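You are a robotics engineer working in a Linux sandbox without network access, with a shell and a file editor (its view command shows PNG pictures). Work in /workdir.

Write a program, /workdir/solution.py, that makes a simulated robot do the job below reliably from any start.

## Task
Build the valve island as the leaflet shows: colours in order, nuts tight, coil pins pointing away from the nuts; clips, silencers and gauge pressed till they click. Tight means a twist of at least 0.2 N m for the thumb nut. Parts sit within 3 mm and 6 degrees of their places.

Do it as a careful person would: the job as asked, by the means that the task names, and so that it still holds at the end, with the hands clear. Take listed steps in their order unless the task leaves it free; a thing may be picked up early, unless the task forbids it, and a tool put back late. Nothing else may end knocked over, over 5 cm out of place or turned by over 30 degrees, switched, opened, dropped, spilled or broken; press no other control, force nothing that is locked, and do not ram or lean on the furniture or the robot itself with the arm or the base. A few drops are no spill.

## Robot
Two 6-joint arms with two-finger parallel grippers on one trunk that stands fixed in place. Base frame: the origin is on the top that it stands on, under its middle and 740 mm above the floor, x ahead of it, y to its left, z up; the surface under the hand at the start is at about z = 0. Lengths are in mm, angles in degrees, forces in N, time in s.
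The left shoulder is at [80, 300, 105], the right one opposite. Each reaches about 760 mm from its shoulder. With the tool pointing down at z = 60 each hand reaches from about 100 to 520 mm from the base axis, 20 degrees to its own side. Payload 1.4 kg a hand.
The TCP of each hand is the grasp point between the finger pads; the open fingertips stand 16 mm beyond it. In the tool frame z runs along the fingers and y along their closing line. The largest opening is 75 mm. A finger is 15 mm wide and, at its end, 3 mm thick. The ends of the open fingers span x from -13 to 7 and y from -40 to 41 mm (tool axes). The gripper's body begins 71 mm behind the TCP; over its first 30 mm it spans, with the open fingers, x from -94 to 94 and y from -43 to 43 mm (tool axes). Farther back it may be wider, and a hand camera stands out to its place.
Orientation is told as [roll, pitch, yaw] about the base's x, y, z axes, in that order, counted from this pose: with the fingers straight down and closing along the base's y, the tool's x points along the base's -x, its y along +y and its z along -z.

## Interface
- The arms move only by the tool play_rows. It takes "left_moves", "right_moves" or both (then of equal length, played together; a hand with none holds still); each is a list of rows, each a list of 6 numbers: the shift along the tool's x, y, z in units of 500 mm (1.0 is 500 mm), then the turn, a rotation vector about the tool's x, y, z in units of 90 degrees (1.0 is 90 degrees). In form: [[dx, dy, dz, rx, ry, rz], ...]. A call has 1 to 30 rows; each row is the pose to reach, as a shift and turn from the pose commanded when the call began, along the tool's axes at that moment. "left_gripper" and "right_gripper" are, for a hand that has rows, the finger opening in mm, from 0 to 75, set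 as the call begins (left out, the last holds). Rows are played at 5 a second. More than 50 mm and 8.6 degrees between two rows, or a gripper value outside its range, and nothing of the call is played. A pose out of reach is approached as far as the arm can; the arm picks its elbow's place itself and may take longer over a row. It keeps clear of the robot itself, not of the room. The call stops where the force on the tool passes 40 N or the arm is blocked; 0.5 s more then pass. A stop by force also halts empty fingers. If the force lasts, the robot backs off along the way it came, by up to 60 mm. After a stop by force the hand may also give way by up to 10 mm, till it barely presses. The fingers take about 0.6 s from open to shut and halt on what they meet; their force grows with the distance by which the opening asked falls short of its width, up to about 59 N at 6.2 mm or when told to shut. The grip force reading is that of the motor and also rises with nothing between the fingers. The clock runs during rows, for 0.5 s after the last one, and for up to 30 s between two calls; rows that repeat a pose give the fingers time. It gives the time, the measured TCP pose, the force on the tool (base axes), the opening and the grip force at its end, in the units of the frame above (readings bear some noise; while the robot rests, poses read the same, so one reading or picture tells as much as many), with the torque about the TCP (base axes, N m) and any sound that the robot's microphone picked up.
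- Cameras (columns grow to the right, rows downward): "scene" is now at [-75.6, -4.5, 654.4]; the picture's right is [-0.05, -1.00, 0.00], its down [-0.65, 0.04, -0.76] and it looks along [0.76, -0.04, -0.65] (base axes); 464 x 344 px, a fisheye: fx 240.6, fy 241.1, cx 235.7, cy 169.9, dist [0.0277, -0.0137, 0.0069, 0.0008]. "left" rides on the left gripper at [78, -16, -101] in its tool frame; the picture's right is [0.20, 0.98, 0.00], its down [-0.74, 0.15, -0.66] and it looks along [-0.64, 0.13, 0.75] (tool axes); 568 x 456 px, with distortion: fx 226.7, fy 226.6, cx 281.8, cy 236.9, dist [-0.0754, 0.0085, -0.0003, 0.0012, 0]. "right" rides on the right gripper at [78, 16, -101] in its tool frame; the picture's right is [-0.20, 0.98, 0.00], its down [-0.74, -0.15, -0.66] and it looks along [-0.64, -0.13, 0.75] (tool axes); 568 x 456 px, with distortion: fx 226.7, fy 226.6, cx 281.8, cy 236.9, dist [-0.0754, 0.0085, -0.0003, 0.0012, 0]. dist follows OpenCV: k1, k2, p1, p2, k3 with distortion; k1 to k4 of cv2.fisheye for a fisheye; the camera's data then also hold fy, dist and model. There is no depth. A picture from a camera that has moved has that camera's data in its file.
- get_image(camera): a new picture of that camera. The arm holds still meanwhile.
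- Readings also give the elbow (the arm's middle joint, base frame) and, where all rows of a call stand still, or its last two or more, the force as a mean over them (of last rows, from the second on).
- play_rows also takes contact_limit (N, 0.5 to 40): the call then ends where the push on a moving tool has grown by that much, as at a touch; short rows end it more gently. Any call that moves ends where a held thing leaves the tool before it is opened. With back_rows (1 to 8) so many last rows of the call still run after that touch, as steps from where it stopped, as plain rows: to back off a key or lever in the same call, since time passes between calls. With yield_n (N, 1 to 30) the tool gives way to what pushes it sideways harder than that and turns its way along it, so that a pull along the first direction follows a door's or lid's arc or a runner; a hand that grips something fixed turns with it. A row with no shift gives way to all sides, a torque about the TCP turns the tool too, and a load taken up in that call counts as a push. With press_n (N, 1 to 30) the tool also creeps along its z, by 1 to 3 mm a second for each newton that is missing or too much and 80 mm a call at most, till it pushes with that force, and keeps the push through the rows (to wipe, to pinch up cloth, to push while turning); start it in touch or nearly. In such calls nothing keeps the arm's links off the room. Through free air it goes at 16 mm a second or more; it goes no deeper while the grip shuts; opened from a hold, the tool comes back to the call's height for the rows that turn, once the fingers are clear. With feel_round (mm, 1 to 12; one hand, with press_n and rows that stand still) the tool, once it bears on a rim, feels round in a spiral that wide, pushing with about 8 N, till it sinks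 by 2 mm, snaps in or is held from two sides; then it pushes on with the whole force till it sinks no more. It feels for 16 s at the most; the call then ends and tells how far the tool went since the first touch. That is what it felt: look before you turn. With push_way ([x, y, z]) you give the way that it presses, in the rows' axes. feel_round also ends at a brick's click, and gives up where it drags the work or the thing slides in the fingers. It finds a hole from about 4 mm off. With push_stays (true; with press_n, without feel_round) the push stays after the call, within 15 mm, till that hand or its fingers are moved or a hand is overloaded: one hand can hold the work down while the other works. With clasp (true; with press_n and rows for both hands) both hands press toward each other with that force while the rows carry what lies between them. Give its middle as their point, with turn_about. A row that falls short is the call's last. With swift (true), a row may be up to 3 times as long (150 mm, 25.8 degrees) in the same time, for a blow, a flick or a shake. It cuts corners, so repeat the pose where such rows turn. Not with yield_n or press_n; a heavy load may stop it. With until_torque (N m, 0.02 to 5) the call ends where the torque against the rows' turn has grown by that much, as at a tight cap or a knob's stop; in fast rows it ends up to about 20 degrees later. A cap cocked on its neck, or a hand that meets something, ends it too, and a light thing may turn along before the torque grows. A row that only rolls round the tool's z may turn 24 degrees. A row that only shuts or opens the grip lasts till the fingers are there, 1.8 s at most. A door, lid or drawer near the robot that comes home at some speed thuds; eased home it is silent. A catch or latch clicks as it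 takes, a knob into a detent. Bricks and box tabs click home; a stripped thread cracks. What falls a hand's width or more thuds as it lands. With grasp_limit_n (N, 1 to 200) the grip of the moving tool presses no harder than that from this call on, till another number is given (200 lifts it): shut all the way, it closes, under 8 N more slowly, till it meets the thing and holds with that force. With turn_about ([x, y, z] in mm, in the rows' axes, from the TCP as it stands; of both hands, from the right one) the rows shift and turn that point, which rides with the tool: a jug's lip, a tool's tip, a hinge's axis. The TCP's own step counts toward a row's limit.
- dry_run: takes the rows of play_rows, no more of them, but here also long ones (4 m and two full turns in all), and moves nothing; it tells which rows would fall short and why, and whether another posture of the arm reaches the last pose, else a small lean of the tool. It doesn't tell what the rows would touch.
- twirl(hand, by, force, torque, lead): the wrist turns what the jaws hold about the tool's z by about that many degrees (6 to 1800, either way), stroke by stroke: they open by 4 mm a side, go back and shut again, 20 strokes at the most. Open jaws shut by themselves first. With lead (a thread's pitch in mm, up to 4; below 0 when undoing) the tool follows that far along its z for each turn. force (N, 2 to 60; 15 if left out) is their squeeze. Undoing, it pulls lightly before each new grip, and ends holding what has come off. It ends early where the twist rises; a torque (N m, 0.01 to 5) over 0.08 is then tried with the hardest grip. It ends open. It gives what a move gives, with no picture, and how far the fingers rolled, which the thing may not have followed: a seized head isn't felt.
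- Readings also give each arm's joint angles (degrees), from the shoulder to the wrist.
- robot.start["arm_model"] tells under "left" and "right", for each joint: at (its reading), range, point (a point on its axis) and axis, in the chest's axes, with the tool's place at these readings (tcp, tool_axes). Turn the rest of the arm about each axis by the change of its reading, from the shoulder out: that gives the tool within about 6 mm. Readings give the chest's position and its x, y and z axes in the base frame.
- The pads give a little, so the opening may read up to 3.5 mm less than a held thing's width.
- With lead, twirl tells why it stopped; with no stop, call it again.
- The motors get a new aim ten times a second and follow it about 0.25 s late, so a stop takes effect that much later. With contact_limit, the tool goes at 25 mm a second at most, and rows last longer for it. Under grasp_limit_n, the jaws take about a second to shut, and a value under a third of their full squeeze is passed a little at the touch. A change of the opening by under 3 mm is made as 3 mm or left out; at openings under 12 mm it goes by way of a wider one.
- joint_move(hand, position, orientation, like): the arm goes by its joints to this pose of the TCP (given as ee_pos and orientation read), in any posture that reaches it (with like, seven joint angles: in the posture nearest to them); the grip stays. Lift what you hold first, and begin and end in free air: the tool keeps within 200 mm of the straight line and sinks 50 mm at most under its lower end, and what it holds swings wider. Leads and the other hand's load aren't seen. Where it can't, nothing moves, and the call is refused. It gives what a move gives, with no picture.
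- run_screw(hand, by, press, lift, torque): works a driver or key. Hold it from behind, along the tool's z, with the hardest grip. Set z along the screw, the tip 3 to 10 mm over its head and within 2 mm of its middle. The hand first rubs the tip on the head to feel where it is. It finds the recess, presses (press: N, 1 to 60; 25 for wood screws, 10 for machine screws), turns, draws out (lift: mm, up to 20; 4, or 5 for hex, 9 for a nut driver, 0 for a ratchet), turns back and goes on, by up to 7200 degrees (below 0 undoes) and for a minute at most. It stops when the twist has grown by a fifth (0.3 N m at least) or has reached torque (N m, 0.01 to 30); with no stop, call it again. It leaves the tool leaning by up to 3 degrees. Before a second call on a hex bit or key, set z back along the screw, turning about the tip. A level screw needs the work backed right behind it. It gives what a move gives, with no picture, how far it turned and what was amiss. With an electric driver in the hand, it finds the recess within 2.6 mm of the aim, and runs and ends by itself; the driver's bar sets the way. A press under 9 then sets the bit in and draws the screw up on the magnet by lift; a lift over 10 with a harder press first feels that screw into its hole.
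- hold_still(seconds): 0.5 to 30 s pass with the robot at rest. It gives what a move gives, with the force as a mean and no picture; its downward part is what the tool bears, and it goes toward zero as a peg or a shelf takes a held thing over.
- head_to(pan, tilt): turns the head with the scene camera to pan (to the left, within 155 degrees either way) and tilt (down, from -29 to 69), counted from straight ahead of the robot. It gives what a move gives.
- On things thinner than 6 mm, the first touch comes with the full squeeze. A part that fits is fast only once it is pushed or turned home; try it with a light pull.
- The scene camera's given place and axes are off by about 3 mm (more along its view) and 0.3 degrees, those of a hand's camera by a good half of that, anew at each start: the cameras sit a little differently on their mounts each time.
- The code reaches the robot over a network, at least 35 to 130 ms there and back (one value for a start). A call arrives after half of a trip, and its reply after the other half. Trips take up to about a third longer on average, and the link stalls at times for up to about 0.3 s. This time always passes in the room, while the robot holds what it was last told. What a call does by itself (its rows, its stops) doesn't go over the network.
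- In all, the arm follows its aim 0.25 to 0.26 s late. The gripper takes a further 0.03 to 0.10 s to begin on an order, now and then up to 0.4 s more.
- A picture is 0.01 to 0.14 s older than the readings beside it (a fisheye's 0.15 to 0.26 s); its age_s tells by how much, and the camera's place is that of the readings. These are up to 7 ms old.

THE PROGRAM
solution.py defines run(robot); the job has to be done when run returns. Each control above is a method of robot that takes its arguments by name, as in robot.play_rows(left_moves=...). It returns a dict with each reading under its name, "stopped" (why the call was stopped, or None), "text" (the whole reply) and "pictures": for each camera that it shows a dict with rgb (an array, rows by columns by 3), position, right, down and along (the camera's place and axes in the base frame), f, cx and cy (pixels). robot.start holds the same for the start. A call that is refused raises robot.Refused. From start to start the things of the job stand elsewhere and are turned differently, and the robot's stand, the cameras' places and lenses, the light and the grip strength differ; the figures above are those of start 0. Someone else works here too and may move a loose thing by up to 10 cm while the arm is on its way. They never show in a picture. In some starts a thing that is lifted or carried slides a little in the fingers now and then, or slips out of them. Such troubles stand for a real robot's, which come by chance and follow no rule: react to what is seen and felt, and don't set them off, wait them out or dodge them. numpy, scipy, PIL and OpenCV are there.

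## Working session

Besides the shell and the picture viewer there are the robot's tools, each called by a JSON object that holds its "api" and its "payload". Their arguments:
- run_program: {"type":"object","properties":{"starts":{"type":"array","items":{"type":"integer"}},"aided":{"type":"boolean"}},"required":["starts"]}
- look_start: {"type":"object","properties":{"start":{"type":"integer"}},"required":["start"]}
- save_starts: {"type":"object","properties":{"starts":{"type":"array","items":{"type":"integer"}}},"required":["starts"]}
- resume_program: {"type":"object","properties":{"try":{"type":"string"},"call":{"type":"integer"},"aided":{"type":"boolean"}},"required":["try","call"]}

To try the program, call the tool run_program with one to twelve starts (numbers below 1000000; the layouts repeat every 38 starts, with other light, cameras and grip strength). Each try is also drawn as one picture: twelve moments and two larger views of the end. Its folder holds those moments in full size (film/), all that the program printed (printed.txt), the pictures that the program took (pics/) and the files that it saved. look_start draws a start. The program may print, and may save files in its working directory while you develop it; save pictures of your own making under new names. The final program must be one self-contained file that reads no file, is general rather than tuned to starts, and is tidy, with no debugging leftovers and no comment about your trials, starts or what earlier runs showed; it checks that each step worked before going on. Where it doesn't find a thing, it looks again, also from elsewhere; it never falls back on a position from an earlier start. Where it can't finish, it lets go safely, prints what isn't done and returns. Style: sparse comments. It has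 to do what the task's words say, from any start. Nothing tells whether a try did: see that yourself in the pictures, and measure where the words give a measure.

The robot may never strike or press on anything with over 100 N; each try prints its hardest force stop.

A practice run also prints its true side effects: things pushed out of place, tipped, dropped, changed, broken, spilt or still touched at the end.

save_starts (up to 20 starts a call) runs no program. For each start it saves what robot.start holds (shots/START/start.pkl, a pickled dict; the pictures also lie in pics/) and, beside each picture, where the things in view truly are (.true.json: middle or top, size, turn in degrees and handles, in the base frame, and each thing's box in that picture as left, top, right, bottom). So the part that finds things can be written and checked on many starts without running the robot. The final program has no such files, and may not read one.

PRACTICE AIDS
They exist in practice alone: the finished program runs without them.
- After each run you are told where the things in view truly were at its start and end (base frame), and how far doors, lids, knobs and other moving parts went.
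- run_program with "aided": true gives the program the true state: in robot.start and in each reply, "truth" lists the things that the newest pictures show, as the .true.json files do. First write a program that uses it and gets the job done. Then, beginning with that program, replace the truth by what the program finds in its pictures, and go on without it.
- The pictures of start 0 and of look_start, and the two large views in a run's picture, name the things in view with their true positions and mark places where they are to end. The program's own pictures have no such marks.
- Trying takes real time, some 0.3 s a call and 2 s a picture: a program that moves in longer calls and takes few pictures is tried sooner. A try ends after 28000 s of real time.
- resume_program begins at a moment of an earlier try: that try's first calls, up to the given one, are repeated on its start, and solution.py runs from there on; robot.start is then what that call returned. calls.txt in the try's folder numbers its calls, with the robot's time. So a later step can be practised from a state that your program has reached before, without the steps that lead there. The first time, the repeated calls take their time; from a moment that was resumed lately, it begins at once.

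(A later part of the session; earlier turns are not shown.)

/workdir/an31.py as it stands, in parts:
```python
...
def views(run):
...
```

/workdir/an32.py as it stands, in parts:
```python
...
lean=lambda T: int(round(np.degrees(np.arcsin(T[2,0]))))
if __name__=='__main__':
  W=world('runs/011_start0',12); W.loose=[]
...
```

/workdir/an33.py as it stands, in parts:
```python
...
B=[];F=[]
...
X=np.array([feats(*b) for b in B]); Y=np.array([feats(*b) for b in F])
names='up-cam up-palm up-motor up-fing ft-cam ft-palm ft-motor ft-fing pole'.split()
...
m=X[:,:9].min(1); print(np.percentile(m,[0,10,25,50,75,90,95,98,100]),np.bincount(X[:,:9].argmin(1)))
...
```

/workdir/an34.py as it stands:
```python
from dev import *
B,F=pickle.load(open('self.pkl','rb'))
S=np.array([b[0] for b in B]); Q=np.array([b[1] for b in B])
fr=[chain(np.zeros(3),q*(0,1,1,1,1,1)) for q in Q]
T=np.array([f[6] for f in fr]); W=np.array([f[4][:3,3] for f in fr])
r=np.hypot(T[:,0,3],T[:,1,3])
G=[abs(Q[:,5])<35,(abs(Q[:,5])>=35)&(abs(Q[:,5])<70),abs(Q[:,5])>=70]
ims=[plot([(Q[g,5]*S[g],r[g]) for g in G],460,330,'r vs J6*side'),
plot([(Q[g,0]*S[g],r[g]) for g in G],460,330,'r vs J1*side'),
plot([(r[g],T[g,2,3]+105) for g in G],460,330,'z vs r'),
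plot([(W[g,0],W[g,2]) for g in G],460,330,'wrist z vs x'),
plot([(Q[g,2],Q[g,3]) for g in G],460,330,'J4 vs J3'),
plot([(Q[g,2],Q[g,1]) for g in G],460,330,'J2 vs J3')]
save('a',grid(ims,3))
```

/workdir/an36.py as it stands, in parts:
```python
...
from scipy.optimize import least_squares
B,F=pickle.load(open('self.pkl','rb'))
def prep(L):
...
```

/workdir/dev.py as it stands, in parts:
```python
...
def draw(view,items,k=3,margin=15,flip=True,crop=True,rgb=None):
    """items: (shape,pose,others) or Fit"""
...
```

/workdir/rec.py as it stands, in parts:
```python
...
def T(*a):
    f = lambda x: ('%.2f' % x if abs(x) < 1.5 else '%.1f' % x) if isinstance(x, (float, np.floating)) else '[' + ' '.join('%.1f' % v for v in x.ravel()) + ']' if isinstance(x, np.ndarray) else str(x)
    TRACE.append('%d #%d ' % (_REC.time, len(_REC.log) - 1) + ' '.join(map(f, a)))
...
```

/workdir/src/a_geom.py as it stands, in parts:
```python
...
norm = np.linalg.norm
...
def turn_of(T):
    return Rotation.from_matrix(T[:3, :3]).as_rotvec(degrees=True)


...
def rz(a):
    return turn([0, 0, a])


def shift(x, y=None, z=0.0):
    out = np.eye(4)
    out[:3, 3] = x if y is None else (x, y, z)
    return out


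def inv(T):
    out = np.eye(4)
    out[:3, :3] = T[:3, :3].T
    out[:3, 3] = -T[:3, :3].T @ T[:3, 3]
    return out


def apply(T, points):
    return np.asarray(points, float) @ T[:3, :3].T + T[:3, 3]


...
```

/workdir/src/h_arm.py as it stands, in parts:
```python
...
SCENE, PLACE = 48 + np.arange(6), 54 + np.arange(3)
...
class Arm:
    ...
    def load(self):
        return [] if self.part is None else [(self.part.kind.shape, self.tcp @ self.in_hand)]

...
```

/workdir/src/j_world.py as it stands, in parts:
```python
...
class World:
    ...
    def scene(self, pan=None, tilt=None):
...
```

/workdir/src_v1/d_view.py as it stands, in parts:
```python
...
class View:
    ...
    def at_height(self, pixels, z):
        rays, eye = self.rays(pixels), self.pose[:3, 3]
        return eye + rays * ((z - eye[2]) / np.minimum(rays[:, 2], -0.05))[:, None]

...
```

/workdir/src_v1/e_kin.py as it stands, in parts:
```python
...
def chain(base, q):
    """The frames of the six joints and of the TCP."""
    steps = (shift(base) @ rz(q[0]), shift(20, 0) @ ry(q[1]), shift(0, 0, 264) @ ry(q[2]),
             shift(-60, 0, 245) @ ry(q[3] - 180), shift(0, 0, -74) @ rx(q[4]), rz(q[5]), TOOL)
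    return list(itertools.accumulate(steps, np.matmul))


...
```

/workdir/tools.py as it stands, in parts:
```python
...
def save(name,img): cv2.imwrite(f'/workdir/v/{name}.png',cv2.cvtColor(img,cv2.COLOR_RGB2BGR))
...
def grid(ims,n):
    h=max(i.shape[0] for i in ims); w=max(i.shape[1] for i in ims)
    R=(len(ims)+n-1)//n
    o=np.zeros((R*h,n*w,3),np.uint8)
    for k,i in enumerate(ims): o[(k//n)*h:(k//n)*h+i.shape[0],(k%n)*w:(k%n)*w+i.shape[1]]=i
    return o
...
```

```bash
cd /workdir && cat > an42.py <<'E'
from an32 import *
from an31 import views
for s in (0,1,2,4,5,6,7):
    log,notes=pickle.load(open(f'runs/013_start{s}/log.pkl','rb'))
    out=[]
    for n in notes:
        if n[1]=='seat' and n[2] in (0,3,8,17):
            d=n[3]; x=d['x']; M=d['origin']@shift(*x[PLACE[:2]])@rz(x[PLACE[2]])
            out.append(' '.join(str(np.r_[(inv(M)@f)[:3,3],turn_of(inv(M)@f)].round().astype(int).tolist()) for f in d['furniture']))
    print(s,*out,sep='\n   ')
for i,v,o,screens,snap,n,k in views('runs/013_start0'):
    if i in (1074,1086):
        save('a%d'%i,draw(v,[b for b in screens[2:4]],2,crop=False))
a,b=[cv2.imread(f'v/a{i}.png') for i in (1074,1086)]; cv2.imwrite('v/a.png',cv2.resize(np.hstack([a,b]),None,fx=.7,fy=.7))
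E
python an42.py
```

```text
0
   [148, -5, 7, 1, 30, 1] [111, -278, 0, 0, 0, 0]
   [148, -1, 7, 1, 30, -1] [110, -279, 0, 0, 0, 0]
   [155, 1, 7, 1, 30, 0] [110, -278, 0, 0, 0, 0]
   [169, 0, 7, 1, 30, 0] [94, -293, -1, 0, 0, 2]
1
   [177, -32, 4, 0, 30, -1] [115, -280, 0, 0, 0, 0]
   [171, -33, 4, 0, 30, -1] [114, -280, 0, 0, 0, 0]
   [178, -32, 3, 0, 30, -1] [117, -275, 0, 0, 0, 0]
   [169, -40, 3, 0, 30, 0] [111, -280, -1, 0, 0, 0]
2
   [174, -7, 4, 0, 30, -2] [114, -280, 0, 0, 0, 0]
   [174, -6, 4, 0, 30, -2] [115, -279, 0, 0, 0, 0]
4
   [183, 0, 4, 0, 30, 0] [113, -279, 1, 0, 0, 0]
   [181, -3, 3, 0, 30, 0] [113, -279, 1, 0, 0, 0]
   [180, -2, 3, 0, 30, 0] [112, -278, 1, 0, 0, 0]
   [173, -10, 3, 0, 30, 0] [112, -282, 1, 0, 0, 1]
5
   [184, 0, 4, 0, 30, 0] [116, -280, 0, 0, 0, 0]
   [191, -3, 3, 0, 30, 0] [115, -277, -1, 0, 0, 1]
   [190, -4, 3, 0, 30, 0] [113, -277, -1, 0, 0, 0]
   [190, 5, 4, 0, 30, 1] [123, -280, -1, 0, 0, 1]
6
   [181, 0, 4, 0, 30, 0] [113, -279, 0, 0, 0, 0]
   [182, 0, 3, 0, 30, 0] [110, -275, 0, 0, 0, 0]
   [182, -1, 3, 0, 30, 0] [110, -275, 0, 0, 0, 0]
   [183, -2, 2, 0, 30, 1] [113, -283, 2, 0, 0, 0]
7
   [183, -1, 4, 0, 30, 1] [113, -279, 1, 0, 0, 0]
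   [182, -1, 4, 0, 30, 1] [113, -279, 1, 0, 0, 0]
   [178, 0, 4, 0, 30, 0] [110, -278, 0, 0, 0, 0]
   [189, 3, 4, 0, 30, 0] [113, -280, 1, 0, 0, 0]
```

View /workdir/v/a.png

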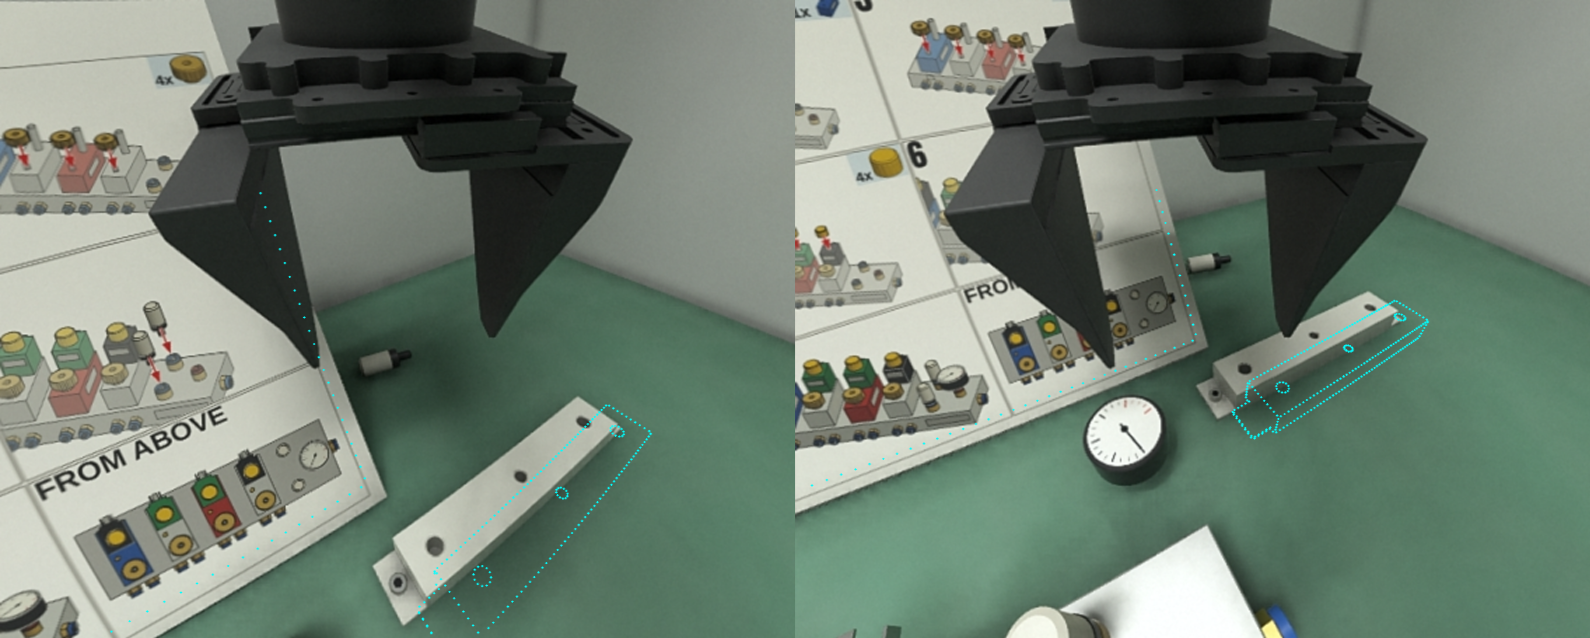

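```bash
cd /workdir && python an33.py; python an34.py; python -c "import sklearn" ; python - <<'E'
import pickle,re,numpy as np
D=pickle.load(open('runs/012_start0/dry.pkl','rb'))
k=0
for n,q,t in D:
    if 'body' in t and k<12: k+=1; print(n,len(q),t[:260])
E
```

```text
426 1866
up-cam [-14.  -4.   1.  18.  55.  91. 147.] free min [-13. -11. -11.  -9.]
up-palm [  9.  28.  38.  57.  77.  92. 132.] free min [22. 22. 23. 23.]
up-motor [  7.  42.  59.  78.  96. 107. 125.] free min [22. 29. 31. 33.]
up-fing [ 11.  24.  39.  59.  78. 106. 153.] free min [18. 18. 20. 20.]
ft-cam [-10.   4.  11.  24.  57.  95. 155.] free min [-8. -7. -5. -4.]
ft-palm [  7.  31.  42.  66.  86. 103. 143.] free min [22. 24. 25. 25.]
ft-motor [  5.  44.  61.  84. 105. 118. 150.] free min [22. 29. 31. 33.]
ft-fing [  7.  26.  37.  61.  81. 111. 159.] free min [15. 15. 15. 16.]
pole [ 34.  90. 137. 181. 219. 252. 345.] free min [2. 5. 7. 9.]
[-13.61  -5.53   0.76  10.49  26.96  45.42  56.57  60.4   71.36] [212  46   0  63  82   7   6   5   5]
left 28 left hand would fall short: row 29 (row 29: the arm would meet the robot's body; short by 5.0 mm and 0.0 degrees; no clear posture reaches the last pose from here; it does with the tool turned by [-1.0, 14.0, -6.0] degrees about the base axes)
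left 28 left hand would fall short: row 21, 22, 23, 24, 25, 26, 27, 28, 29 (row 21: the arm would meet the robot's body; short by 7.0 mm and 0.0 degrees; no clear posture reaches the last pose from here)
left 28 left hand would fall short: row 21, 22, 23, 24, 25, 26, 27, 28, 29 (row 21: the arm would meet the robot's body; short by 6.0 mm and 0.0 degrees; no clear posture reaches the last pose from here)
left 27 left hand would fall short: row 12, 13, 14, 15, 16, 17, 18, 19, 20, 21, 22, 23, 24, 25, 26, 27, 28 (row 12: the arm would meet the robot's body; short by 4.0 mm and 0.0 degrees; no clear posture reaches the last pose from here)
left 28 left hand would fall short: row 21, 22, 23, 24, 25, 26, 27, 28, 29 (row 21: the arm would meet the robot's body; short by 7.0 mm and 0.0 degrees; no clear posture reaches the last pose from here; it does with the tool turned by [-10.0, 25.0, 12.0] degrees abou
left 25 left hand would fall short: row 10, 11, 12, 13, 14, 15, 16, 17, 18, 19, 20, 21, 22, 23, 24, 25, 26 (row 10: the arm would meet the robot's body; short by 7.0 mm and 0.0 degrees; no clear posture reaches the last pose from here)
left 28 left hand would fall short: row 22, 23, 24, 25, 26, 27, 28, 29 (row 22: the arm would meet the robot's body; short by 8.0 mm and 0.0 degrees; no clear posture reaches the last pose from here; it does with the tool turned by [-1.0, 15.0, 0.0] degrees about the 
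left 28 left hand would fall short: row 16, 17, 18, 19, 20, 21, 22, 23, 24, 25, 26, 27, 28, 29 (row 16: the arm would meet the robot's body; short by 4.0 mm and 0.0 degrees; no clear posture reaches the last pose from here)
left 28 left hand would fall short: row 29 (row 29: the arm would meet the robot's body; short by 7.0 mm and 0.0 degrees; no clear posture reaches the last pose from here; it does with the tool turned by [14.0, 5.0, 4.0] degrees about the base axes)
left 28 left hand would fall short: row 2, 3, 4, 5, 6, 7, 8, 9, 10, 11, 12, 13, 14, 15, 16, 17, 18, 19, 20, 21, 22, 23, 24, 25, 26, 27, 28, 29 (row 2: the arm would meet the robot's body; short by 49.0 mm and 7.0 degrees; no clear posture reaches the last pose from he
left 28 left hand would fall short: row 28, 29 (row 28: the arm would meet the robot's body; short by 9.0 mm and 0.0 degrees; no clear posture reaches the last pose from here; it does with the tool turned by [-9.0, 11.0, -4.0] degrees about the base axes)
left 28 left hand would fall short: row 26, 27, 28, 29 (row 26: the arm would meet the robot's body; short by 7.0 mm and 0.0 degrees; no clear posture reaches the last pose from here)Traceback (most recent call last):
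  File "<string>", line 1, in <module>
    import sklearn
ModuleNotFoundError: No module named 'sklearn'
```

View /workdir/v/a.png

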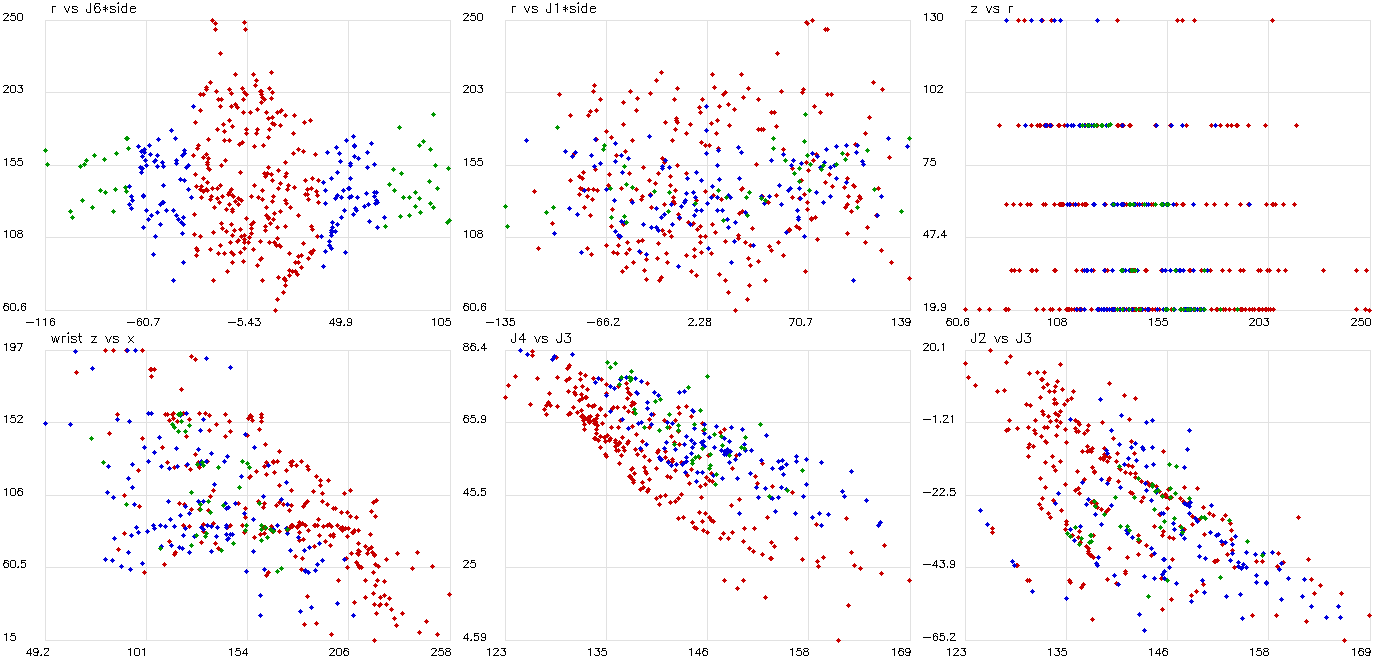

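```bash
cd /workdir && cat > an43.py <<'E'
from an33 import *
o=np.argsort(-m)
for k in list(o[:14])+list(o[20:110:6]):
    s,q=B[k]; fr=chain(np.array([0,0,105.]),q*(0,1,1,1,s,s))
    print(s,(q*(s,1,1,1,s,s)).round().astype(int),'m %.0f'%m[k],names[X[k,:9].argmin()],'tcp',fr[6][:3,3].round(),'cam',apply(fr[6],(78,-16,-101)).round(),'wrist',fr[3][:3,3].round(),fr[4][:3,3].round())
E
python an43.py | tail -29; python - <<'E'
import pickle,numpy as np
s=pickle.load(open('/workdir/shots/0/start.pkl','rb'))
print(s['arm_model']['left'])
E
```

```text
1 [ 69 -14 147  51  48  96] m 71 up-palm tcp [162.  95.  20.] cam [187. -31.  28.] wrist [175.   0. 237.] [169.   0. 163.]
1 [104   1 141  55 -25  53] m 68 up-fing tcp [ 134. -101.   20.] cam [ 138. -125.  146.] wrist [222.   0. 213.] [200.   0. 143.]
1 [-60  -9 142  54 -15  62] m 68 up-palm tcp [150. -79.  20.] cam [ 143. -128.  139.] wrist [199.   0. 241.] [190.   0. 167.]
1 [ 97   4 134  61 -12  30] m 64 up-cam tcp [136. -55.  20.] cam [116. -86. 143.] wrist [249.   0. 226.] [224.   0. 157.]
-1 [ 83  -9 143  54  17 -62] m 63 up-palm tcp [141.  86.  20.] cam [109. 114. 141.] wrist [197.   0. 235.] [185.   0. 162.]
-1 [ 45   6 139  59  24 -44] m 62 up-cam tcp [125.  97.  20.] cam [107.  94. 147.] wrist [237.   0. 204.] [208.   0. 135.]
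-1 [103 -19 144  52   6  60] m 61 up-palm tcp [162. -21.  20.] cam [ 132. -107.  111.] wrist [169.   0. 264.] [174.   0. 190.]
1 [118   4 135  62 -12  30] m 61 up-cam tcp [128. -57.  20.] cam [111. -87. 144.] wrist [246.   0. 223.] [219.   0. 154.]
1 [ 60 -12 142  55   7 -56] m 61 up-fing tcp [148.  56.  20.] cam [100.  99. 131.] wrist [192.   0. 252.] [186.   0. 178.]
-1 [ 94 -20 145  54  -2 -77] m 60 up-palm tcp [159.  37.  20.] cam [125. 113. 118.] wrist [167.   0. 262.] [167.   0. 188.]
1 [-87  -9 144  54  17 -62] m 60 pole tcp [140.  84.  20.] cam [107. 114. 141.] wrist [195.   0. 237.] [184.   0. 163.]
-1 [ 88  -8 141  56 -11  51] m 60 up-fing tcp [140. -66.  20.] cam [ 121. -115.  137.] wrist [204.   0. 243.] [192.   0. 170.]
-1 [ 90  -4 140  65 -32  53] m 59 up-fing tcp [ 119. -118.   60.] cam [ 133. -125.  188.] wrist [216.   0. 232.] [188.   0. 163.]
-1 [ 47 -13 147  53  17 -70] m 59 up-palm tcp [141.  88.  20.] cam [112. 124. 140.] wrist [179.   0. 238.] [171.   0. 165.]
-1 [-60   0 135  69 -27  45] m 57 up-fing tcp [ 120. -102.   60.] cam [ 129. -117.  187.] wrist [234.   0. 238.] [204.   0. 171.]
-1 [ 85 -14 144  55  -9  60] m 55 up-palm tcp [140. -62.  20.] cam [ 125. -122.  133.] wrist [182.   0. 250.] [176.   0. 176.]
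-1 [ 81 -25 138  70  26  97] m 51 up-fing tcp [151.  35.  60.] cam [180. -78. 116.] wrist [159.   0. 302.] [155.   0. 228.]
1 [  72  -18  143   64  -20 -114] m 47 up-fing tcp [154. -20.  20.] cam [182.  88.  84.] wrist [174.   0. 264.] [163.   0. 191.]
-1 [ 64 -23 140  72  39 104] m 44 up-fing tcp [135.  72.  60.] cam [175. -47.  87.] wrist [161.   0. 289.] [149.   0. 216.]
-1 [ 65  -1 145  59 -23  43] m 41 up-fing tcp [ 96. -92.  20.] cam [  99. -113.  147.] wrist [210.   0. 206.] [181.   0. 138.]
-1 [-48 -24 149  57   6 -72] m 39 up-palm tcp [128.  59.  20.] cam [ 92. 118. 129.] wrist [149.   0. 254.] [147.   0. 180.]
-1 [-76 -31 147  51 -19 -55] m 35 up-cam tcp [160. -20.  35.] cam [86. 64. 98.] wrist [131.   0. 278.] [148.   0. 205.]
-1 [ 34 -31 126  85   0  40] m 33 up-fing tcp [ 99. -28. 130.] cam [ 49. -90. 231.] wrist [132.   0. 370.] [132.   0. 296.]
1 [-13 -26 149  57   0  66] m 32 up-palm tcp [124. -42.  20.] cam [ 107. -118.  122.] wrist [143.   0. 260.] [143.   0. 186.]
-1 [ 29 -30 147  63  -1  80] m 31 up-palm tcp [126. -47.  35.] cam [ 128. -124.  138.] wrist [135.   0. 274.] [134.   0. 200.]
1 [ 72 -32 148  62 -29 -86] m 30 up-palm tcp [132. -42.  35.] cam [109.  74.  85.] wrist [127.   0. 276.] [129.   0. 202.]
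1 [ -6 -32 141  72  20  95] m 29 up-fing tcp [129.  16.  60.] cam [153. -91. 128.] wrist [132.   0. 305.] [130.   0. 231.]
1 [ -5 -25 149  58   4 -61] m 28 up-palm tcp [116.  49.  20.] cam [ 67. 102. 126.] wrist [146.   0. 257.] [143.   0. 183.]
-1 [ 18  -8 145  69 -29  46] m 27 up-fing tcp [  79. -109.   60.] cam [  92. -118.  188.] wrist [194.   0. 231.] [162.   0. 164.]
{'at': [0.67, 24.9, 0.0, 75.76, 79.2, 88.95, 1.08], 'range': [[-148.0, 173.0], [-88.0, 118.0], [0.0, 0.0], [2.0, 175.0], [-88.0, 88.0], [2.0, 178.0], [-118.0, 118.0]], 'point': [[60.0, 300.0, -40.9], [80.0, 299.7, 0.0], [80.0, 299.7, 0.0], [191.1, 298.4, 239.5], [443.0, 295.5, 253.2], [482.7, 295.0, 179.3], [443.2, 294.9, 143.9]], 'axis': [[0.0, 0.0, -1.0], [0.0117, 0.9999, 0.0], [0.0, 0.0, 0.0], [0.0117, 0.9999, 0.0], [0.0117, 0.9999, 0.0], [0.9999, -0.0117, 0.0025], [-0.0022, 0.0184, 0.9998]], 'slides': [False, False, False, False, False, False, False], 'tcp': [399.5, 292.1, 12.8], 'tool_axes': [[-1.0, -0.0072, -0.0021], [-0.0072, 0.9998, -0.0184], [0.0022, -0.0184, -0.9998]]}
```

```bash
cd /workdir && cat > an44.py <<'E'
from dev import *
from scipy.optimize import least_squares
B,F=pickle.load(open('self.pkl','rb'))
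B=[b for b in B if b[1][2]>110]; F=[f for f in F if f[1][2]>118]
def prep(L):
    out=[]
    for s,q in L:
        q=q*(s,1,1,1,s,s); fr=chain(np.array([0,0,105.]),q); out.append([fr[6],inv(fr[0])@fr[6],inv(fr[1])@fr[6]])
    return np.array(out)[...,:3,:]
TB,TF=prep(B),prep(F); print(len(B),len(F))
def rbox(P,c,h):
    b=np.abs(P-c)-h; return norm(np.maximum(b,0),axis=-1)+np.minimum(b.max(-1),0)
names='cx cy cz cr  bx by bz br  fr pr mr  ax ay az  fh frr  ux ur u0 uy sy sr'.split()
p0=np.array([84,-17,-108,24, 40,-8,-105,18, 0,18,42, 38,102,50, 135,40, 0,34,0,0,15,40.]); s=np.array([15,15,15,10,20,20,20,10,10,10,10,20,20,40,40,15,10,10,30,10,15,15.])
fing=np.array([(x,sg*(37.5+y),z) for sg in(-1,1) for x,y,z in [(6,0,14),(-6,3,14),(6,3,14),(6,8,-12),(-29,8,-12),(6,25,-55),(-48,5,-34),(-78,10,-55)]])
palm=np.array([(x,y,-86) for x in(-80,-44,-8) for y in(-30,30)]); mot=np.array([(-44,0,-125),(-44,0,-166)])
def dist(p,T,full=False):
    H=np.r_[[p[:3]],[p[4:7]],fing,palm,mot]; R=np.r_[p[3],p[7],[p[8]]*len(fing),[p[9]]*6,[p[10]]*2]
    P=np.swapaxes(T@np.c_[H,np.ones(len(H))].T,-1,-2); a,b,c=P[:,0],P[:,1],P[:,2]
    rr=np.hypot(a[...,0],a[...,1])
    d=np.stack([rbox(a,0,p[11:14]),np.hypot(rr,np.maximum(a[...,2]-p[14]+p[15],0))-p[15],
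       np.sqrt((c[...,0]-p[16])**2+np.maximum(np.abs(c[...,1])-abs(p[19]),0)**2+np.minimum(c[...,2]-p[18],0)**2)-p[17],
       np.sqrt(c[...,0]**2+np.maximum(np.abs(c[...,1])-p[20],0)**2+c[...,2]**2)-p[21]],1)-R
    return d if full else d.reshape(len(T),-1).min(1)
if __name__=='__main__':
  best=None; rng=np.random.default_rng(0)
  for trial in range(5):
    f=lambda p: np.r_[dist(p,TB),np.minimum(dist(p,TF),0),(p-p0)/s]
    r=least_squares(f,p0+rng.normal(size=len(p0))*s*.6*(trial>0),loss='soft_l1',f_scale=2,max_nfev=30)
    if best is None or r.cost<best.cost: best=r
    print(round(r.cost),end=' ',flush=True)
  p=best.x; print(); print(dict(zip(names,p.round().tolist())))
  d=dist(p,TB); print(np.percentile(d,[0,2,10,25,50,75,90,95,98,99,100]).round(1),np.sort(dist(p,TF))[:8])
  D=dist(p,TB,True); print(np.bincount(D.reshape(len(d),-1).argmin(1),minlength=D[0].size).reshape(D[0].shape))
  for k in np.argsort(-d)[:8]: print(d[k].round(0),B[k][0],B[k][1].round(0),TB[k,0,:,3].round())
E
time python an44.py
```

```text
426 1533
1666 1744 1784 1777 1664 
{'cx': 90.0, 'cy': -20.0, 'cz': -117.0, 'cr': -7.0, 'bx': 56.0, 'by': -11.0, 'bz': -110.0, 'br': -9.0, 'fr': -16.0, 'pr': -6.0, 'mr': 30.0, 'ax': 53.0, 'ay': 124.0, 'az': 89.0, 'fh': 135.0, 'frr': 59.0, 'ux': 19.0, 'ur': 39.0, 'u0': 0.0, 'uy': 23.0, 'sy': 5.0, 'sr': 66.0}
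[-14.1  -8.6  -4.8  -1.9   0.1   2.5   4.7   6.4   9.   10.2  14.5] [-9.4  -7.84 -6.58 -5.13 -4.15 -3.81 -3.71 -3.64]
[[12  2  5  0 13 11  2 20  1  1 12  0 10 15  1 16  1  1  0  0  1  0  0  0  1  0]
 [ 4  0  0  0  0  0  0  0  0  0  0  0  0  0  0  0  0  0  0  0  0  0  0  0  0  0]
 [97  5  0  0  0  0  0  2  0  0  0  0  0  0  0  0  0  0  0  0  0  0  0  0  0  0]
 [79 13  2  0  4  4  3 21  0  0  0  0  3 11  3 35  0  0  0  0  0  0  3  6  4  2]]
15.0 1 [ 15. -29. 150.  59.   1.  83.] [134.  -8.  20.]
11.0 -1 [ 76. -31. 147.  51.  19.  55.] [  20. -160.   35.]
11.0 -1 [ 89. -20. 141.  55.  -5. -53.] [ -16. -160.   35.]
10.0 -1 [ 74.  -1. 144.  56. -25.  51.] [129. -85.  20.]
10.0 -1 [-90.  -4. 140.  65.  32. -53.] [119. 118.  60.]
10.0 -1 [-65.  -1. 145.  59.  23. -43.] [124.  49.  20.]
10.0 -1 [ 63. -27. 145.  65. -25. -98.] [  88. -109.   35.]
9.0 -1 [-57.  -4. 149.  61.  31. -47.] [139.   4.  35.]
real	0m29.067s
user	0m31.:00s
sys	0m6.546s
```

```bash
cd /workdir && cat > an45.py <<'E'
from dev import *
from scipy.optimize import least_squares
B,F=pickle.load(open('self.pkl','rb'))
B=[b for b in B if b[1][2]>110]; F=[f for f in F if f[1][2]>122]
def prep(L):
    out=[]
    for s,q in L:
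        q=q*(s,1,1,1,s,s); fr=chain(np.array([0,0,105.]),q); out.append([fr[6],inv(fr[0])@fr[6],inv(fr[1])@fr[6]])
    return np.array(out)[...,:3,:]
TB,TF=prep(B),prep(F); print(len(B),len(F))
def rbox(P,c,h):
    b=np.abs(P-c)-h; return norm(np.maximum(b,0),axis=-1)+np.minimum(b.max(-1),0)
P0=dict(cx=(90,10),cy=(-20,10),cz=(-117,10),cr=(14,10),bx=(56,20),by=(-11,15),bz=(-110,15),br=(10,10),pr=(15,10),mr=(42,10),
  ax=(37,15),ay=(105,15),az=(70,25),ar=(5,10),sl=(0,.5),
  lx=(10,15),lhx=(25,15),lhy=(25,15),lz=(-5,20),lhz=(25,15),lr=(15,15),
  ux=(10,15),uhx=(15,15),uhy=(20,15),ur=(15,15),ty=(39,8),tz=(14,8),ry=(62,12),rz=(-55,12),qx=(-78,15),qy=(47,12),px=(-80,15),py=(30,15),p2=(-8,25))
names=list(P0); p0,s=np.array(list(P0.values()),float).T
def dist(p,T,full=False):
    g=dict(zip(names,p)); G=type('G',(),g)
    H=np.array([(G.cx,G.cy,G.cz,G.cr),(G.bx,G.by,G.bz,G.br),(-44,0,-125,G.mr)]+[(x,sg*y,z,r) for sg in(-1,1) for x,y,z,r in
      [(6,G.ty,G.tz,0),(-7,G.ty,G.tz,0),(6,G.ry,G.rz,0),(G.qx,G.qy,-55,0),(G.px,G.py,-86,G.pr),(G.p2,G.py,-86,G.pr)]])
    P=np.swapaxes(T@np.c_[H[:,:3],np.ones(len(H))].T,-1,-2); a,b,c=P[:,0],P[:,1],P[:,2]
    a=a.copy(); a[...,2]+=G.sl*np.abs(a[...,1])
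    d=np.stack([rbox(a,0,[G.ax,G.ay,G.az])-G.ar,rbox(b,[G.lx,0,G.lz],[G.lhx,G.lhy,G.lhz])-G.lr,rbox(c,[G.ux,0,150],[G.uhx,G.uhy,150])-G.ur],1)-H[:,3]
    return d if full else d.reshape(len(T),-1).min(1)
if __name__=='__main__':
  best=None; rng=np.random.default_rng(int(sys.argv[1]))
  for trial in range(7):
    f=lambda p: np.r_[dist(p,TB),np.minimum(dist(p,TF),0),(p-p0)/s*2]
    r=least_squares(f,(p0 if best is None else best.x)+rng.normal(size=len(p0))*s*.5*(trial>0),loss='soft_l1',f_scale=2,max_nfev=25,x_scale=s)
    if best is None or r.cost<best.cost: best=r
    print(round(r.cost),end=' ',flush=True)
  p=best.x; print(); print(' '.join(f'{k}={v:.1f}' for k,v in zip(names,p)))
  d=dist(p,TB); print(np.percentile(d,[0,2,10,25,50,75,90,95,98,99,100]).round(1),np.sort(dist(p,TF))[:8])
  D=dist(p,TB,True); print(np.bincount(D.reshape(len(d),-1).argmin(1),minlength=D[0].size).reshape(D[0].shape))
E
export OMP_NUM_THREADS=1; (python an45.py 0 > /tmp/a0 &  python an45.py 1 > /tmp/a1; wait); cat /tmp/a0 /tmp/a1
```

```text
426 1382
1498 1479 1533 1542 1505 1424 1418 
cx=79.5 cy=-36.2 cz=-117.7 cr=0.1 bx=74.2 by=-12.0 bz=-125.4 br=13.4 pr=23.6 mr=27.4 ax=46.0 ay=117.8 az=87.0 ar=-7.3 sl=0.0 lx=32.3 lhx=47.3 lhy=4.4 lz=10.1 lhz=39.3 lr=-2.0 ux=4.6 uhx=12.5 uhy=0.1 ur=38.9 ty=40.4 tz=-0.5 ry=50.3 rz=-42.5 qx=-33.9 qy=57.2 px=-73.5 py=35.6 p2=-19.3
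[-13.4  -7.7  -4.1  -1.7   0.1   2.3   4.4   6.    7.3   8.3  11.8] [-6.94 -5.86 -5.3  -4.93 -4.08 -3.21 -2.88 -2.77]
[[ 6 15  0 24  1 18  5  1  6 26  0 14  4  3  7]
 [ 9 25  1  0  0  1  1  0 17  1  2  0  2  0 16]
 [63 97  0  6  0  7  3  0  5  6  0 15  0  0 19]]
426 1382
1498 1350 1339 1502 1348 1455 1334 
cx=88.1 cy=-20.0 cz=-128.0 cr=6.4 bx=64.4 by=-15.1 bz=-112.7 br=11.3 pr=45.8 mr=40.1 ax=34.8 ay=108.7 az=73.8 ar=-0.7 sl=-0.1 lx=4.8 lhx=19.8 lhy=7.4 lz=2.1 lhz=4.5 lr=43.3 ux=20.7 uhx=25.7 uhy=28.1 ur=4.8 ty=46.6 tz=-2.2 ry=64.0 rz=-62.2 qx=-41.1 qy=63.3 px=-85.4 py=16.1 p2=-42.3
[-9.9 -6.5 -4.1 -1.9  0.3  1.9  3.8  5.3  8.1 10.3 12.3] [-6.67 -6.61 -6.22 -5.28 -4.15 -3.63 -3.43 -3.26]
[[ 12   3   0  21   2  17   4   1   6  23   3  12   1   1   9]
 [ 34  23   1   6   0  16   0   0   4   8   0  25   0   0  10]
 [116  34   0   1   0   7   4   0   2   3   0   9   3   0   5]]
```

```bash
cd /workdir && cat an25.py | head -30; cat ed.py; sed -n 1,60p runs/013_start2/trace.txt | cut -c1-170
```

```text
from dev import *
import sys
def commands(log):
    """yield (i, side, list of commanded q per row, reading q, reply, args)"""
    aim={'left':None,'right':None}; foot={'left':np.array([60,300,105.]),'right':np.array([60,-300,105.])}
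    for i,(name,a,o) in enumerate(log):
        if 'refused' in o: continue
        if name=='joint_move': aim[a['hand']]=None if o['stopped'] else pose_from(a['position'],a['orientation'])
        elif name=='twirl': aim[a['hand']]=None
        elif name=='play_rows':
            for h in aim:
                if h+'_moves' in a:
                    if o['stopped'] or a.get('press_n'): aim[h]=None
                    if aim[h] is None: continue
                    Ts=[aim[h]]+[nudge(aim[h],np.array(r)*ROW_UNITS) for r in a[h+'_moves']]; aim[h]=Ts[-1]
                    yield i,h,solve_joints(foot[h],np.array(Ts)),solve_joints(foot[h],pose_from(o[h+'_ee_pos'],o[h+'_orientation'])),o,a
def is_shake(c): return len(c)>=10 and np.abs(np.abs(c[-1]-c[-2])-.75*FRICTION).max()<.05 and np.abs(np.abs(c[-1]-c[-8])-1.5*FRICTION).max()<.05
if __name__=='__main__':
  S=[];M=[]
  for r,run in enumerate(sys.argv[1:]):
    log,notes=getlog(run)
    for i,h,c,q,o,a in commands(log):
        k=2*r+(h=='right')
        if is_shake(c): S.append(np.r_[k,q-c[-1],weight_torques(q),q,o[h+'_width']])
        elif len(c)>4 and np.abs(c[-1]-c[-2]).max()>.02 and not a.get('until_torque'):
            M.append(np.r_[k,q-c[-1],weight_torques(q),q,np.sign(c[-1]-c[-3])*(np.abs(c[-1]-c[-4])>1.5)])
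  S=np.array(S);M=np.array(M); print(len(S),len(M))
  ims=[]
  for j in range(6):
    x=lambda A: A[:,7+j-1] if 1<=j<=3 else A[:,10+j]
def sub(f,a,b,n=1):
    t=open('/workdir/src/'+f).read(); assert t.count(a)>=1,(f,a); assert n==0 or t.count(a)==n,(f,a,t.count(a)); open('/workdir/src/'+f,'w').write(t.replace(a,b))
def between(f,a,b,new):
    """replace from the start of a up to (not including) b"""
    t=open('/workdir/src/'+f).read(); assert t.count(a)==1,(f,a,t.count(a)); i=t.index(a); j=t.index(b,i+1) if b else len(t)
    open('/workdir/src/'+f,'w').write(t[:i]+new+t[j:])
23 #7  jump left
26 #9  jump right
116 #35 prepared [344.4 160.8] 22 weak ['silver valve', 'red valve']
116 #35 == 0 blue valve on station 1
138 #81  inspect left blue valve [135.0 610.2] ['blue valve r0 0.96']
147 #90  grasp ok left lean -11 w 31.7 32.0 54.0  fit 0.90 [-1.2 1.6 1.0] off [0.6 -0.0 -0.1]
159 #97  laid [175.0 575.0] 0
167 #100  inspect left blue valve [175.0 575.0] ['blue valve r0 0.98']
176 #105  grasp ok left lean -10 w 31.7 32.0 54.0  fit 0.90 [-0.9 1.6 0.9] off [-0.4 0.0 -0.2]
177 #106  enter left lean -10 48.0
183 #108   m 0.87 0.89 [-4.2 1.1 64.5] was [-2.8 0.7 62.6] slid [0.3 0.4 -0.4]
186 #110   m 0.87 0.88 [-1.2 -0.2 46.9] was [-0.6 -0.8 46.8] slid [0.1 -0.1 0.0]
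190 #113   m 0.85 0.89 [1.1 0.3 33.3] was [2.1 1.0 33.0] slid [-0.0 -0.0 -0.0]
194 #115   lowered [1.2 0.6 -0.5]
197 #118  on 0.77 [0.4 0.1 -0.3 -0.2 0.0 0.0]
197 #118 DONE blue valve on station 1 cpu 89
197 #118 == 1 silver valve on station 2
205 #153  inspect left silver valve [175.7 220.8] ['silver valve r0 0.95']
218 #187  grasp ok left lean -10 w 31.7 32.0 54.0  fit 0.88 [-0.4 0.8 0.3] off [0.6 0.0 -1.4]
220 #188  enter left lean -10 41.0
224 #190   m 0.85 0.76 [-0.5 0.9 59.1] was [0.4 0.2 60.9] slid [-1.2 -1.7 0.9]
228 #192   m 0.85 0.74 [-2.1 0.3 46.9] was [-2.1 -0.3 47.1] slid [-0.0 0.1 -0.0]
234 #196   m 0.84 0.75 [1.1 -0.2 36.3] was [1.2 -0.3 36.6] slid [0.1 -0.3 0.0]
239 #198   lowered [0.5 -0.8 0.2]
241 #201  on 0.78 [0.6 -0.1 -0.7 -0.1 -0.5 0.4]
241 #201 DONE silver valve on station 2 cpu 95
241 #201 == 2 red valve on station 3
248 #204  inspect left red valve [374.9 430.2] ['red valve r0 0.98']
257 #208  grasp ok left lean -10 w 31.7 32.0 54.0  fit 0.93 [-0.4 -0.3 -0.3] off [0.2 0.0 -2.4]
258 #209  enter left lean -10 41.0
264 #211   m 0.84 0.89 [-2.7 0.5 59.5] was [-1.9 0.4 59.1] slid [-0.3 0.5 0.1]
268 #213   m 0.81 0.86 [-1.1 0.7 49.1] was [-1.2 -0.0 49.4] slid [0.1 -0.1 -0.0]
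272 #216   m 0.82 0.88 [0.7 -0.4 34.8] was [1.5 0.2 34.7] slid [-0.1 0.2 0.0]
276 #218   lowered [-0.1 -0.9 -0.3]
279 #221  on 0.75 [0.2 0.3 -0.4 -0.1 -0.1 -0.1]
279 #221 DONE red valve on station 3 cpu 98
279 #221 == 3 silver valve on station 4
286 #241  inspect left silver valve [355.2 647.7] []
327 #532  inspect right silver valve [580.2 -46.3] ['silver valve r0 0.57', 'silver valve r3 0.50']
378 #847  grasp FAIL right lean -45 w 66.0 32.0 66.0 ROUGH fit 0.19 [-0.3 -0.3 1.6] off 
428 #1161  grasp FAIL right lean 50 w 43.9 9.8 43.8 ROUGH fit 0.10 [0.5 -3.0 0.1] off 
476 #1474  inspect right silver valve [537.9 -33.0] []
525 #1771  inspect left silver valve [77.4 427.2] ['silver valve r0 0.84']
572 #2114  inspect right silver valve [599.8 -13.8] ['silver valve r2 0.54', 'gauge r1 0.24']
630 #2466  inspect left silver valve [80.0 424.9] ['silver valve r0 0.92']
675 #2769  inspect right silver valve [619.4 -11.6] ['silver valve r1 0.53']
732 #3096  inspect right silver valve [569.3 -47.7] []
779 #3408  inspect left silver valve [78.3 426.0] ['silver valve r0 0.86']
826 #3733  inspect right silver valve [702.1 -14.9] []
880 #4068  inspect left silver valve [80.2 425.2] ['silver valve r0 0.91']
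931 #4424  inspect right silver valve [599.7 -37.3] ['silver valve r1 0.53', 'silver valve r4 0.51']
991 #4790  inspect left silver valve [79.0 426.1] ['silver valve r0 0.93']
1040 #5129  inspect right silver valve [625.4 -49.8] ['silver valve r0 0.52', 'silver valve r2 0.57']
1089 #5467  inspect right silver valve [558.4 -26.4] []
1143 #5816  inspect left silver valve [78.9 426.0] ['silver valve r0 0.92']
1143 #5816 TROUBLE no silver valve could be picked up fetch
1143 #5816  +recover 
1147 #5817  +relocate 
1150 #5820  +look_on silver valve
1156 #5822  on 0.84 None
```

```bash
cd /workdir && cat > an46.py <<'E'
from an31 import *
ims=[]
want=set(map(int,sys.argv[2:]))
for i,v,o,screens,snap,n,k in views('runs/'+sys.argv[1]):
    if i in want:
        im=draw(v,screens[2:-1],1,crop=False); cv2.putText(im,str(i),(5,20),0,.7,(255,0,0),2); ims.append(im)
save('a',grid(ims,3))
E
python an46.py 013_start2 532 847 1161 1771 2114 3733
```

```text
(no output)
```

View /workdir/v/a.png

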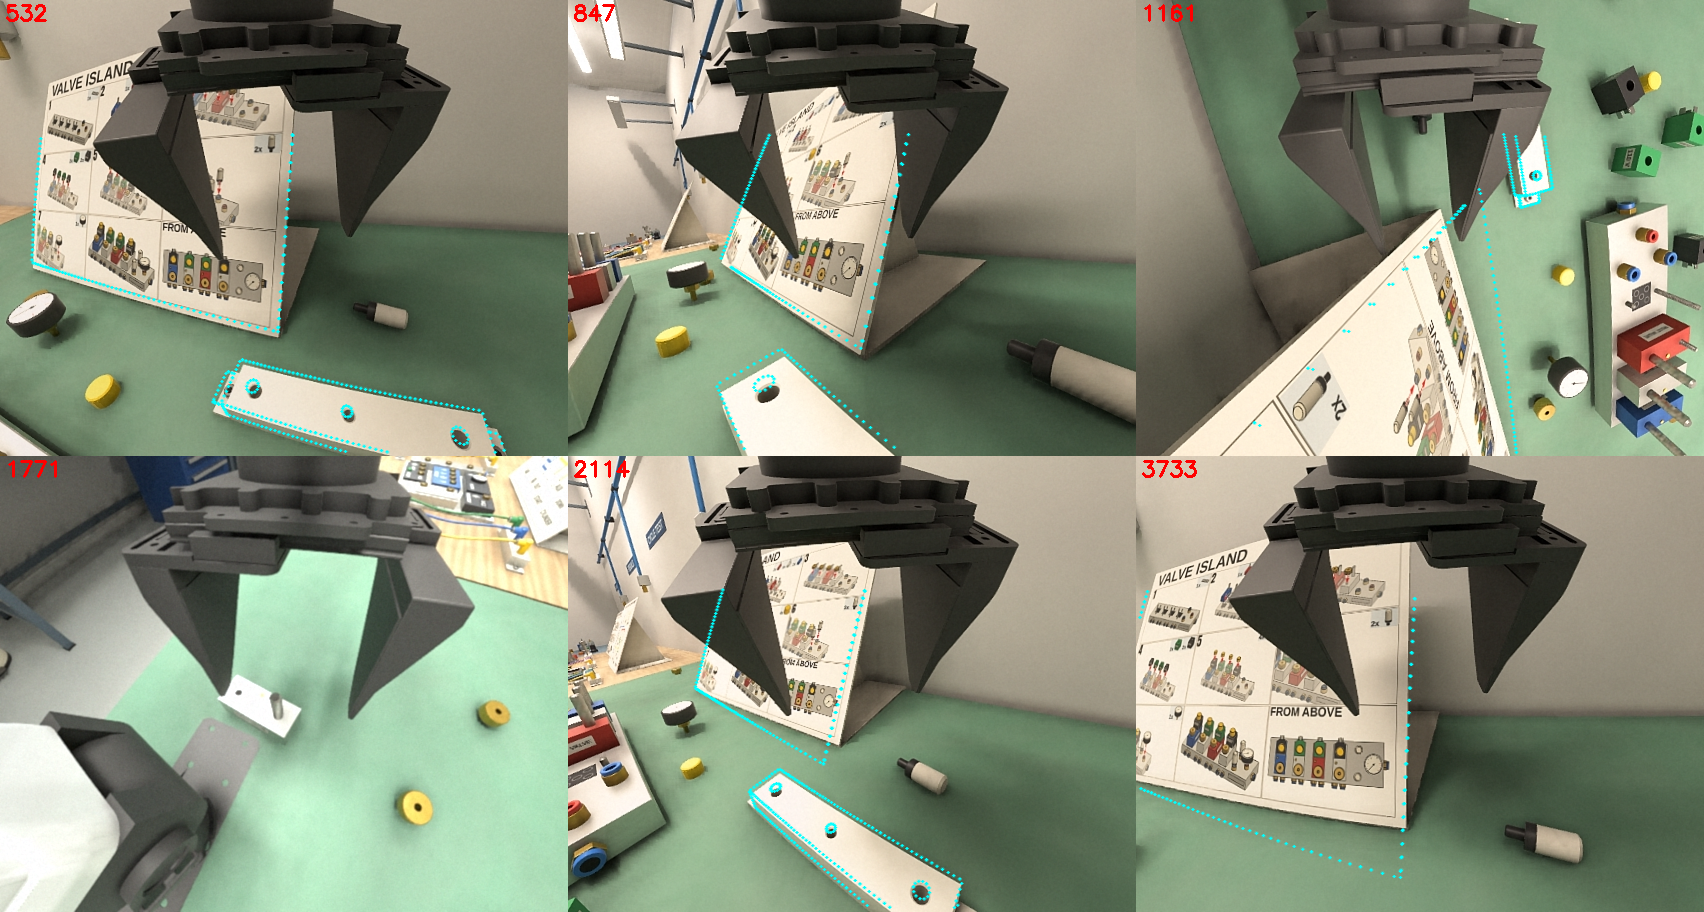

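```bash
cd /workdir && cp -r src src_v2 && cat > an47.py <<'E'
from an31 import *
# plate corners in pictures of 013_start2, as drawn (flipped): picture -> pixel
pts={532:[(319,229),(279,336)],847:[(987-568,260),(866-568,357)],3733:[(1437-1136,713-456),(1406-1136,828-456)],2114:[(906-568,688-456),(840-568,744-456)]}
for i,v,o,screens,snap,n,k in views('runs/013_start2'):
    if i in pts:
        p=v.size-1-np.array(pts[i],float); w=v.at_height(p,2.); print(i,w.round(),norm(w[0]-w[1]).round(),screens[2][1][:3,3].round())
print([t for t in json.load(open(glob.glob('shots/2/pics/*scene.true.json')[0]))['things'] if t['name'] not in ('thumb nut',)][-3:])
E
python an47.py; cat > an48.py <<'E'
from an44 import *
from an45 import rbox
P0=dict(cx=(88,6),cy=(-20,6),cz=(-126,6),cr=(8,6),bx=(66,10),by=(-14,6),bz=(-113,6),br=(12,6),mr=(40,8),pr=(25,10),
  ax=(38,6),ay=(105,8),az=(72,10),lx=(5,10),lhx=(20,10),lhy=(7,10),lr=(45,10),ux=(20,10),uhx=(25,10),uhy=(28,10),ty=(42,4),tz=(5,8),ry=(62,5),qx=(-41,15),py=(30,10))
names=list(P0); p0,s=np.array(list(P0.values()),float).T
def dist(p,T,full=False):
    G=type('G',(),dict(zip(names,p)))
    H=np.array([(G.cx,G.cy,G.cz,G.cr),(G.bx,G.by,G.bz,G.br),(-44,0,-125,G.mr)]+[(x,sg*y,z,r) for sg in(-1,1) for x,y,z,r in
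      [(6,G.ty,G.tz,0),(-7,G.ty,G.tz,0),(6,G.ry,-60,0),(G.qx,G.ry,-55,0),(-80,G.py,-86,G.pr),(-20,G.py,-86,G.pr)]])
    P=np.swapaxes(T@np.c_[H[:,:3],np.ones(len(H))].T,-1,-2); a,b,c=P[:,0],P[:,1],P[:,2]
    d=np.stack([rbox(a,0,[G.ax,G.ay,G.az]),rbox(b,[G.lx,0,0],[G.lhx,G.lhy,5])-G.lr,rbox(c,[G.ux,0,150],[G.uhx,G.uhy,150])-5],1)-H[:,3]
    return d if full else d.reshape(len(T),-1).min(1)
f=lambda p: np.r_[dist(p,TB),np.minimum(dist(p,TF),0),(p-p0)/s*2]
p=least_squares(f,p0,loss='soft_l1',f_scale=3,max_nfev=40,x_scale=s).x.round()
print(' '.join(f'{k}={v:.0f}' for k,v in zip(names,p)))
d=dist(p,TB); print(np.percentile(d,[0,2,10,25,50,75,90,95,98,99,100]).round(1),np.sort(dist(p,TF))[:8])
E
python an48.py
```

```text
532 [[690. -64.   2.]
 [510. -58.   2.]] 181.0 [518. 155.   4.]
847 [[688. -69.   2.]
 [511. -62.   2.]] 178.0 [518. 155.   4.]
2114 [[718. -47.   2.]
 [547. -48.   2.]] 171.0 [518. 155.   4.]
3733 [[721. -40.   2.]
 [546. -49.   2.]] 175.0 [518. 155.   4.]
[{'name': 'coil clip', 'centre': [433.0, 65.0, 7.0], 'size': [20.0, 20.0, 14.0], 'yaw': 167.0, 'tilt': 0, 'foot_top_z': [0.0, 14.0]}, {'name': 'plug-in silencer', 'centre': [554.0, -143.0, 9.0], 'size': [18.0, 18.0, 47.0], 'yaw': -15.0, 'tilt': 91, 'foot_top_z': [-2.0, 20.0], 'box': [288, 119, 301, 125]}, {'name': 'plug-in silencer', 'centre': [317.0, -247.0, 9.0], 'size': [18.0, 18.0, 47.0], 'yaw': -1.0, 'tilt': 91, 'foot_top_z': [-2.0, 20.0], 'box': [323, 175, 337, 181]}]
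426 1533
426 1382
cx=90 cy=-20 cz=-128 cr=5 bx=66 by=-15 bz=-112 br=10 mr=38 pr=15 ax=36 ay=109 az=78 lx=4 lhx=19 lhy=8 lr=45 ux=20 uhx=25 uhy=30 ty=45 tz=0 ry=64 qx=-50 py=46
[-9.5 -7.4 -4.1 -2.1  0.2  1.9  4.4  5.8  9.3 10.4 12.8] [-6.84 -6.78 -5.54 -4.37 -4.36 -3.79 -3.11 -3.02]
```

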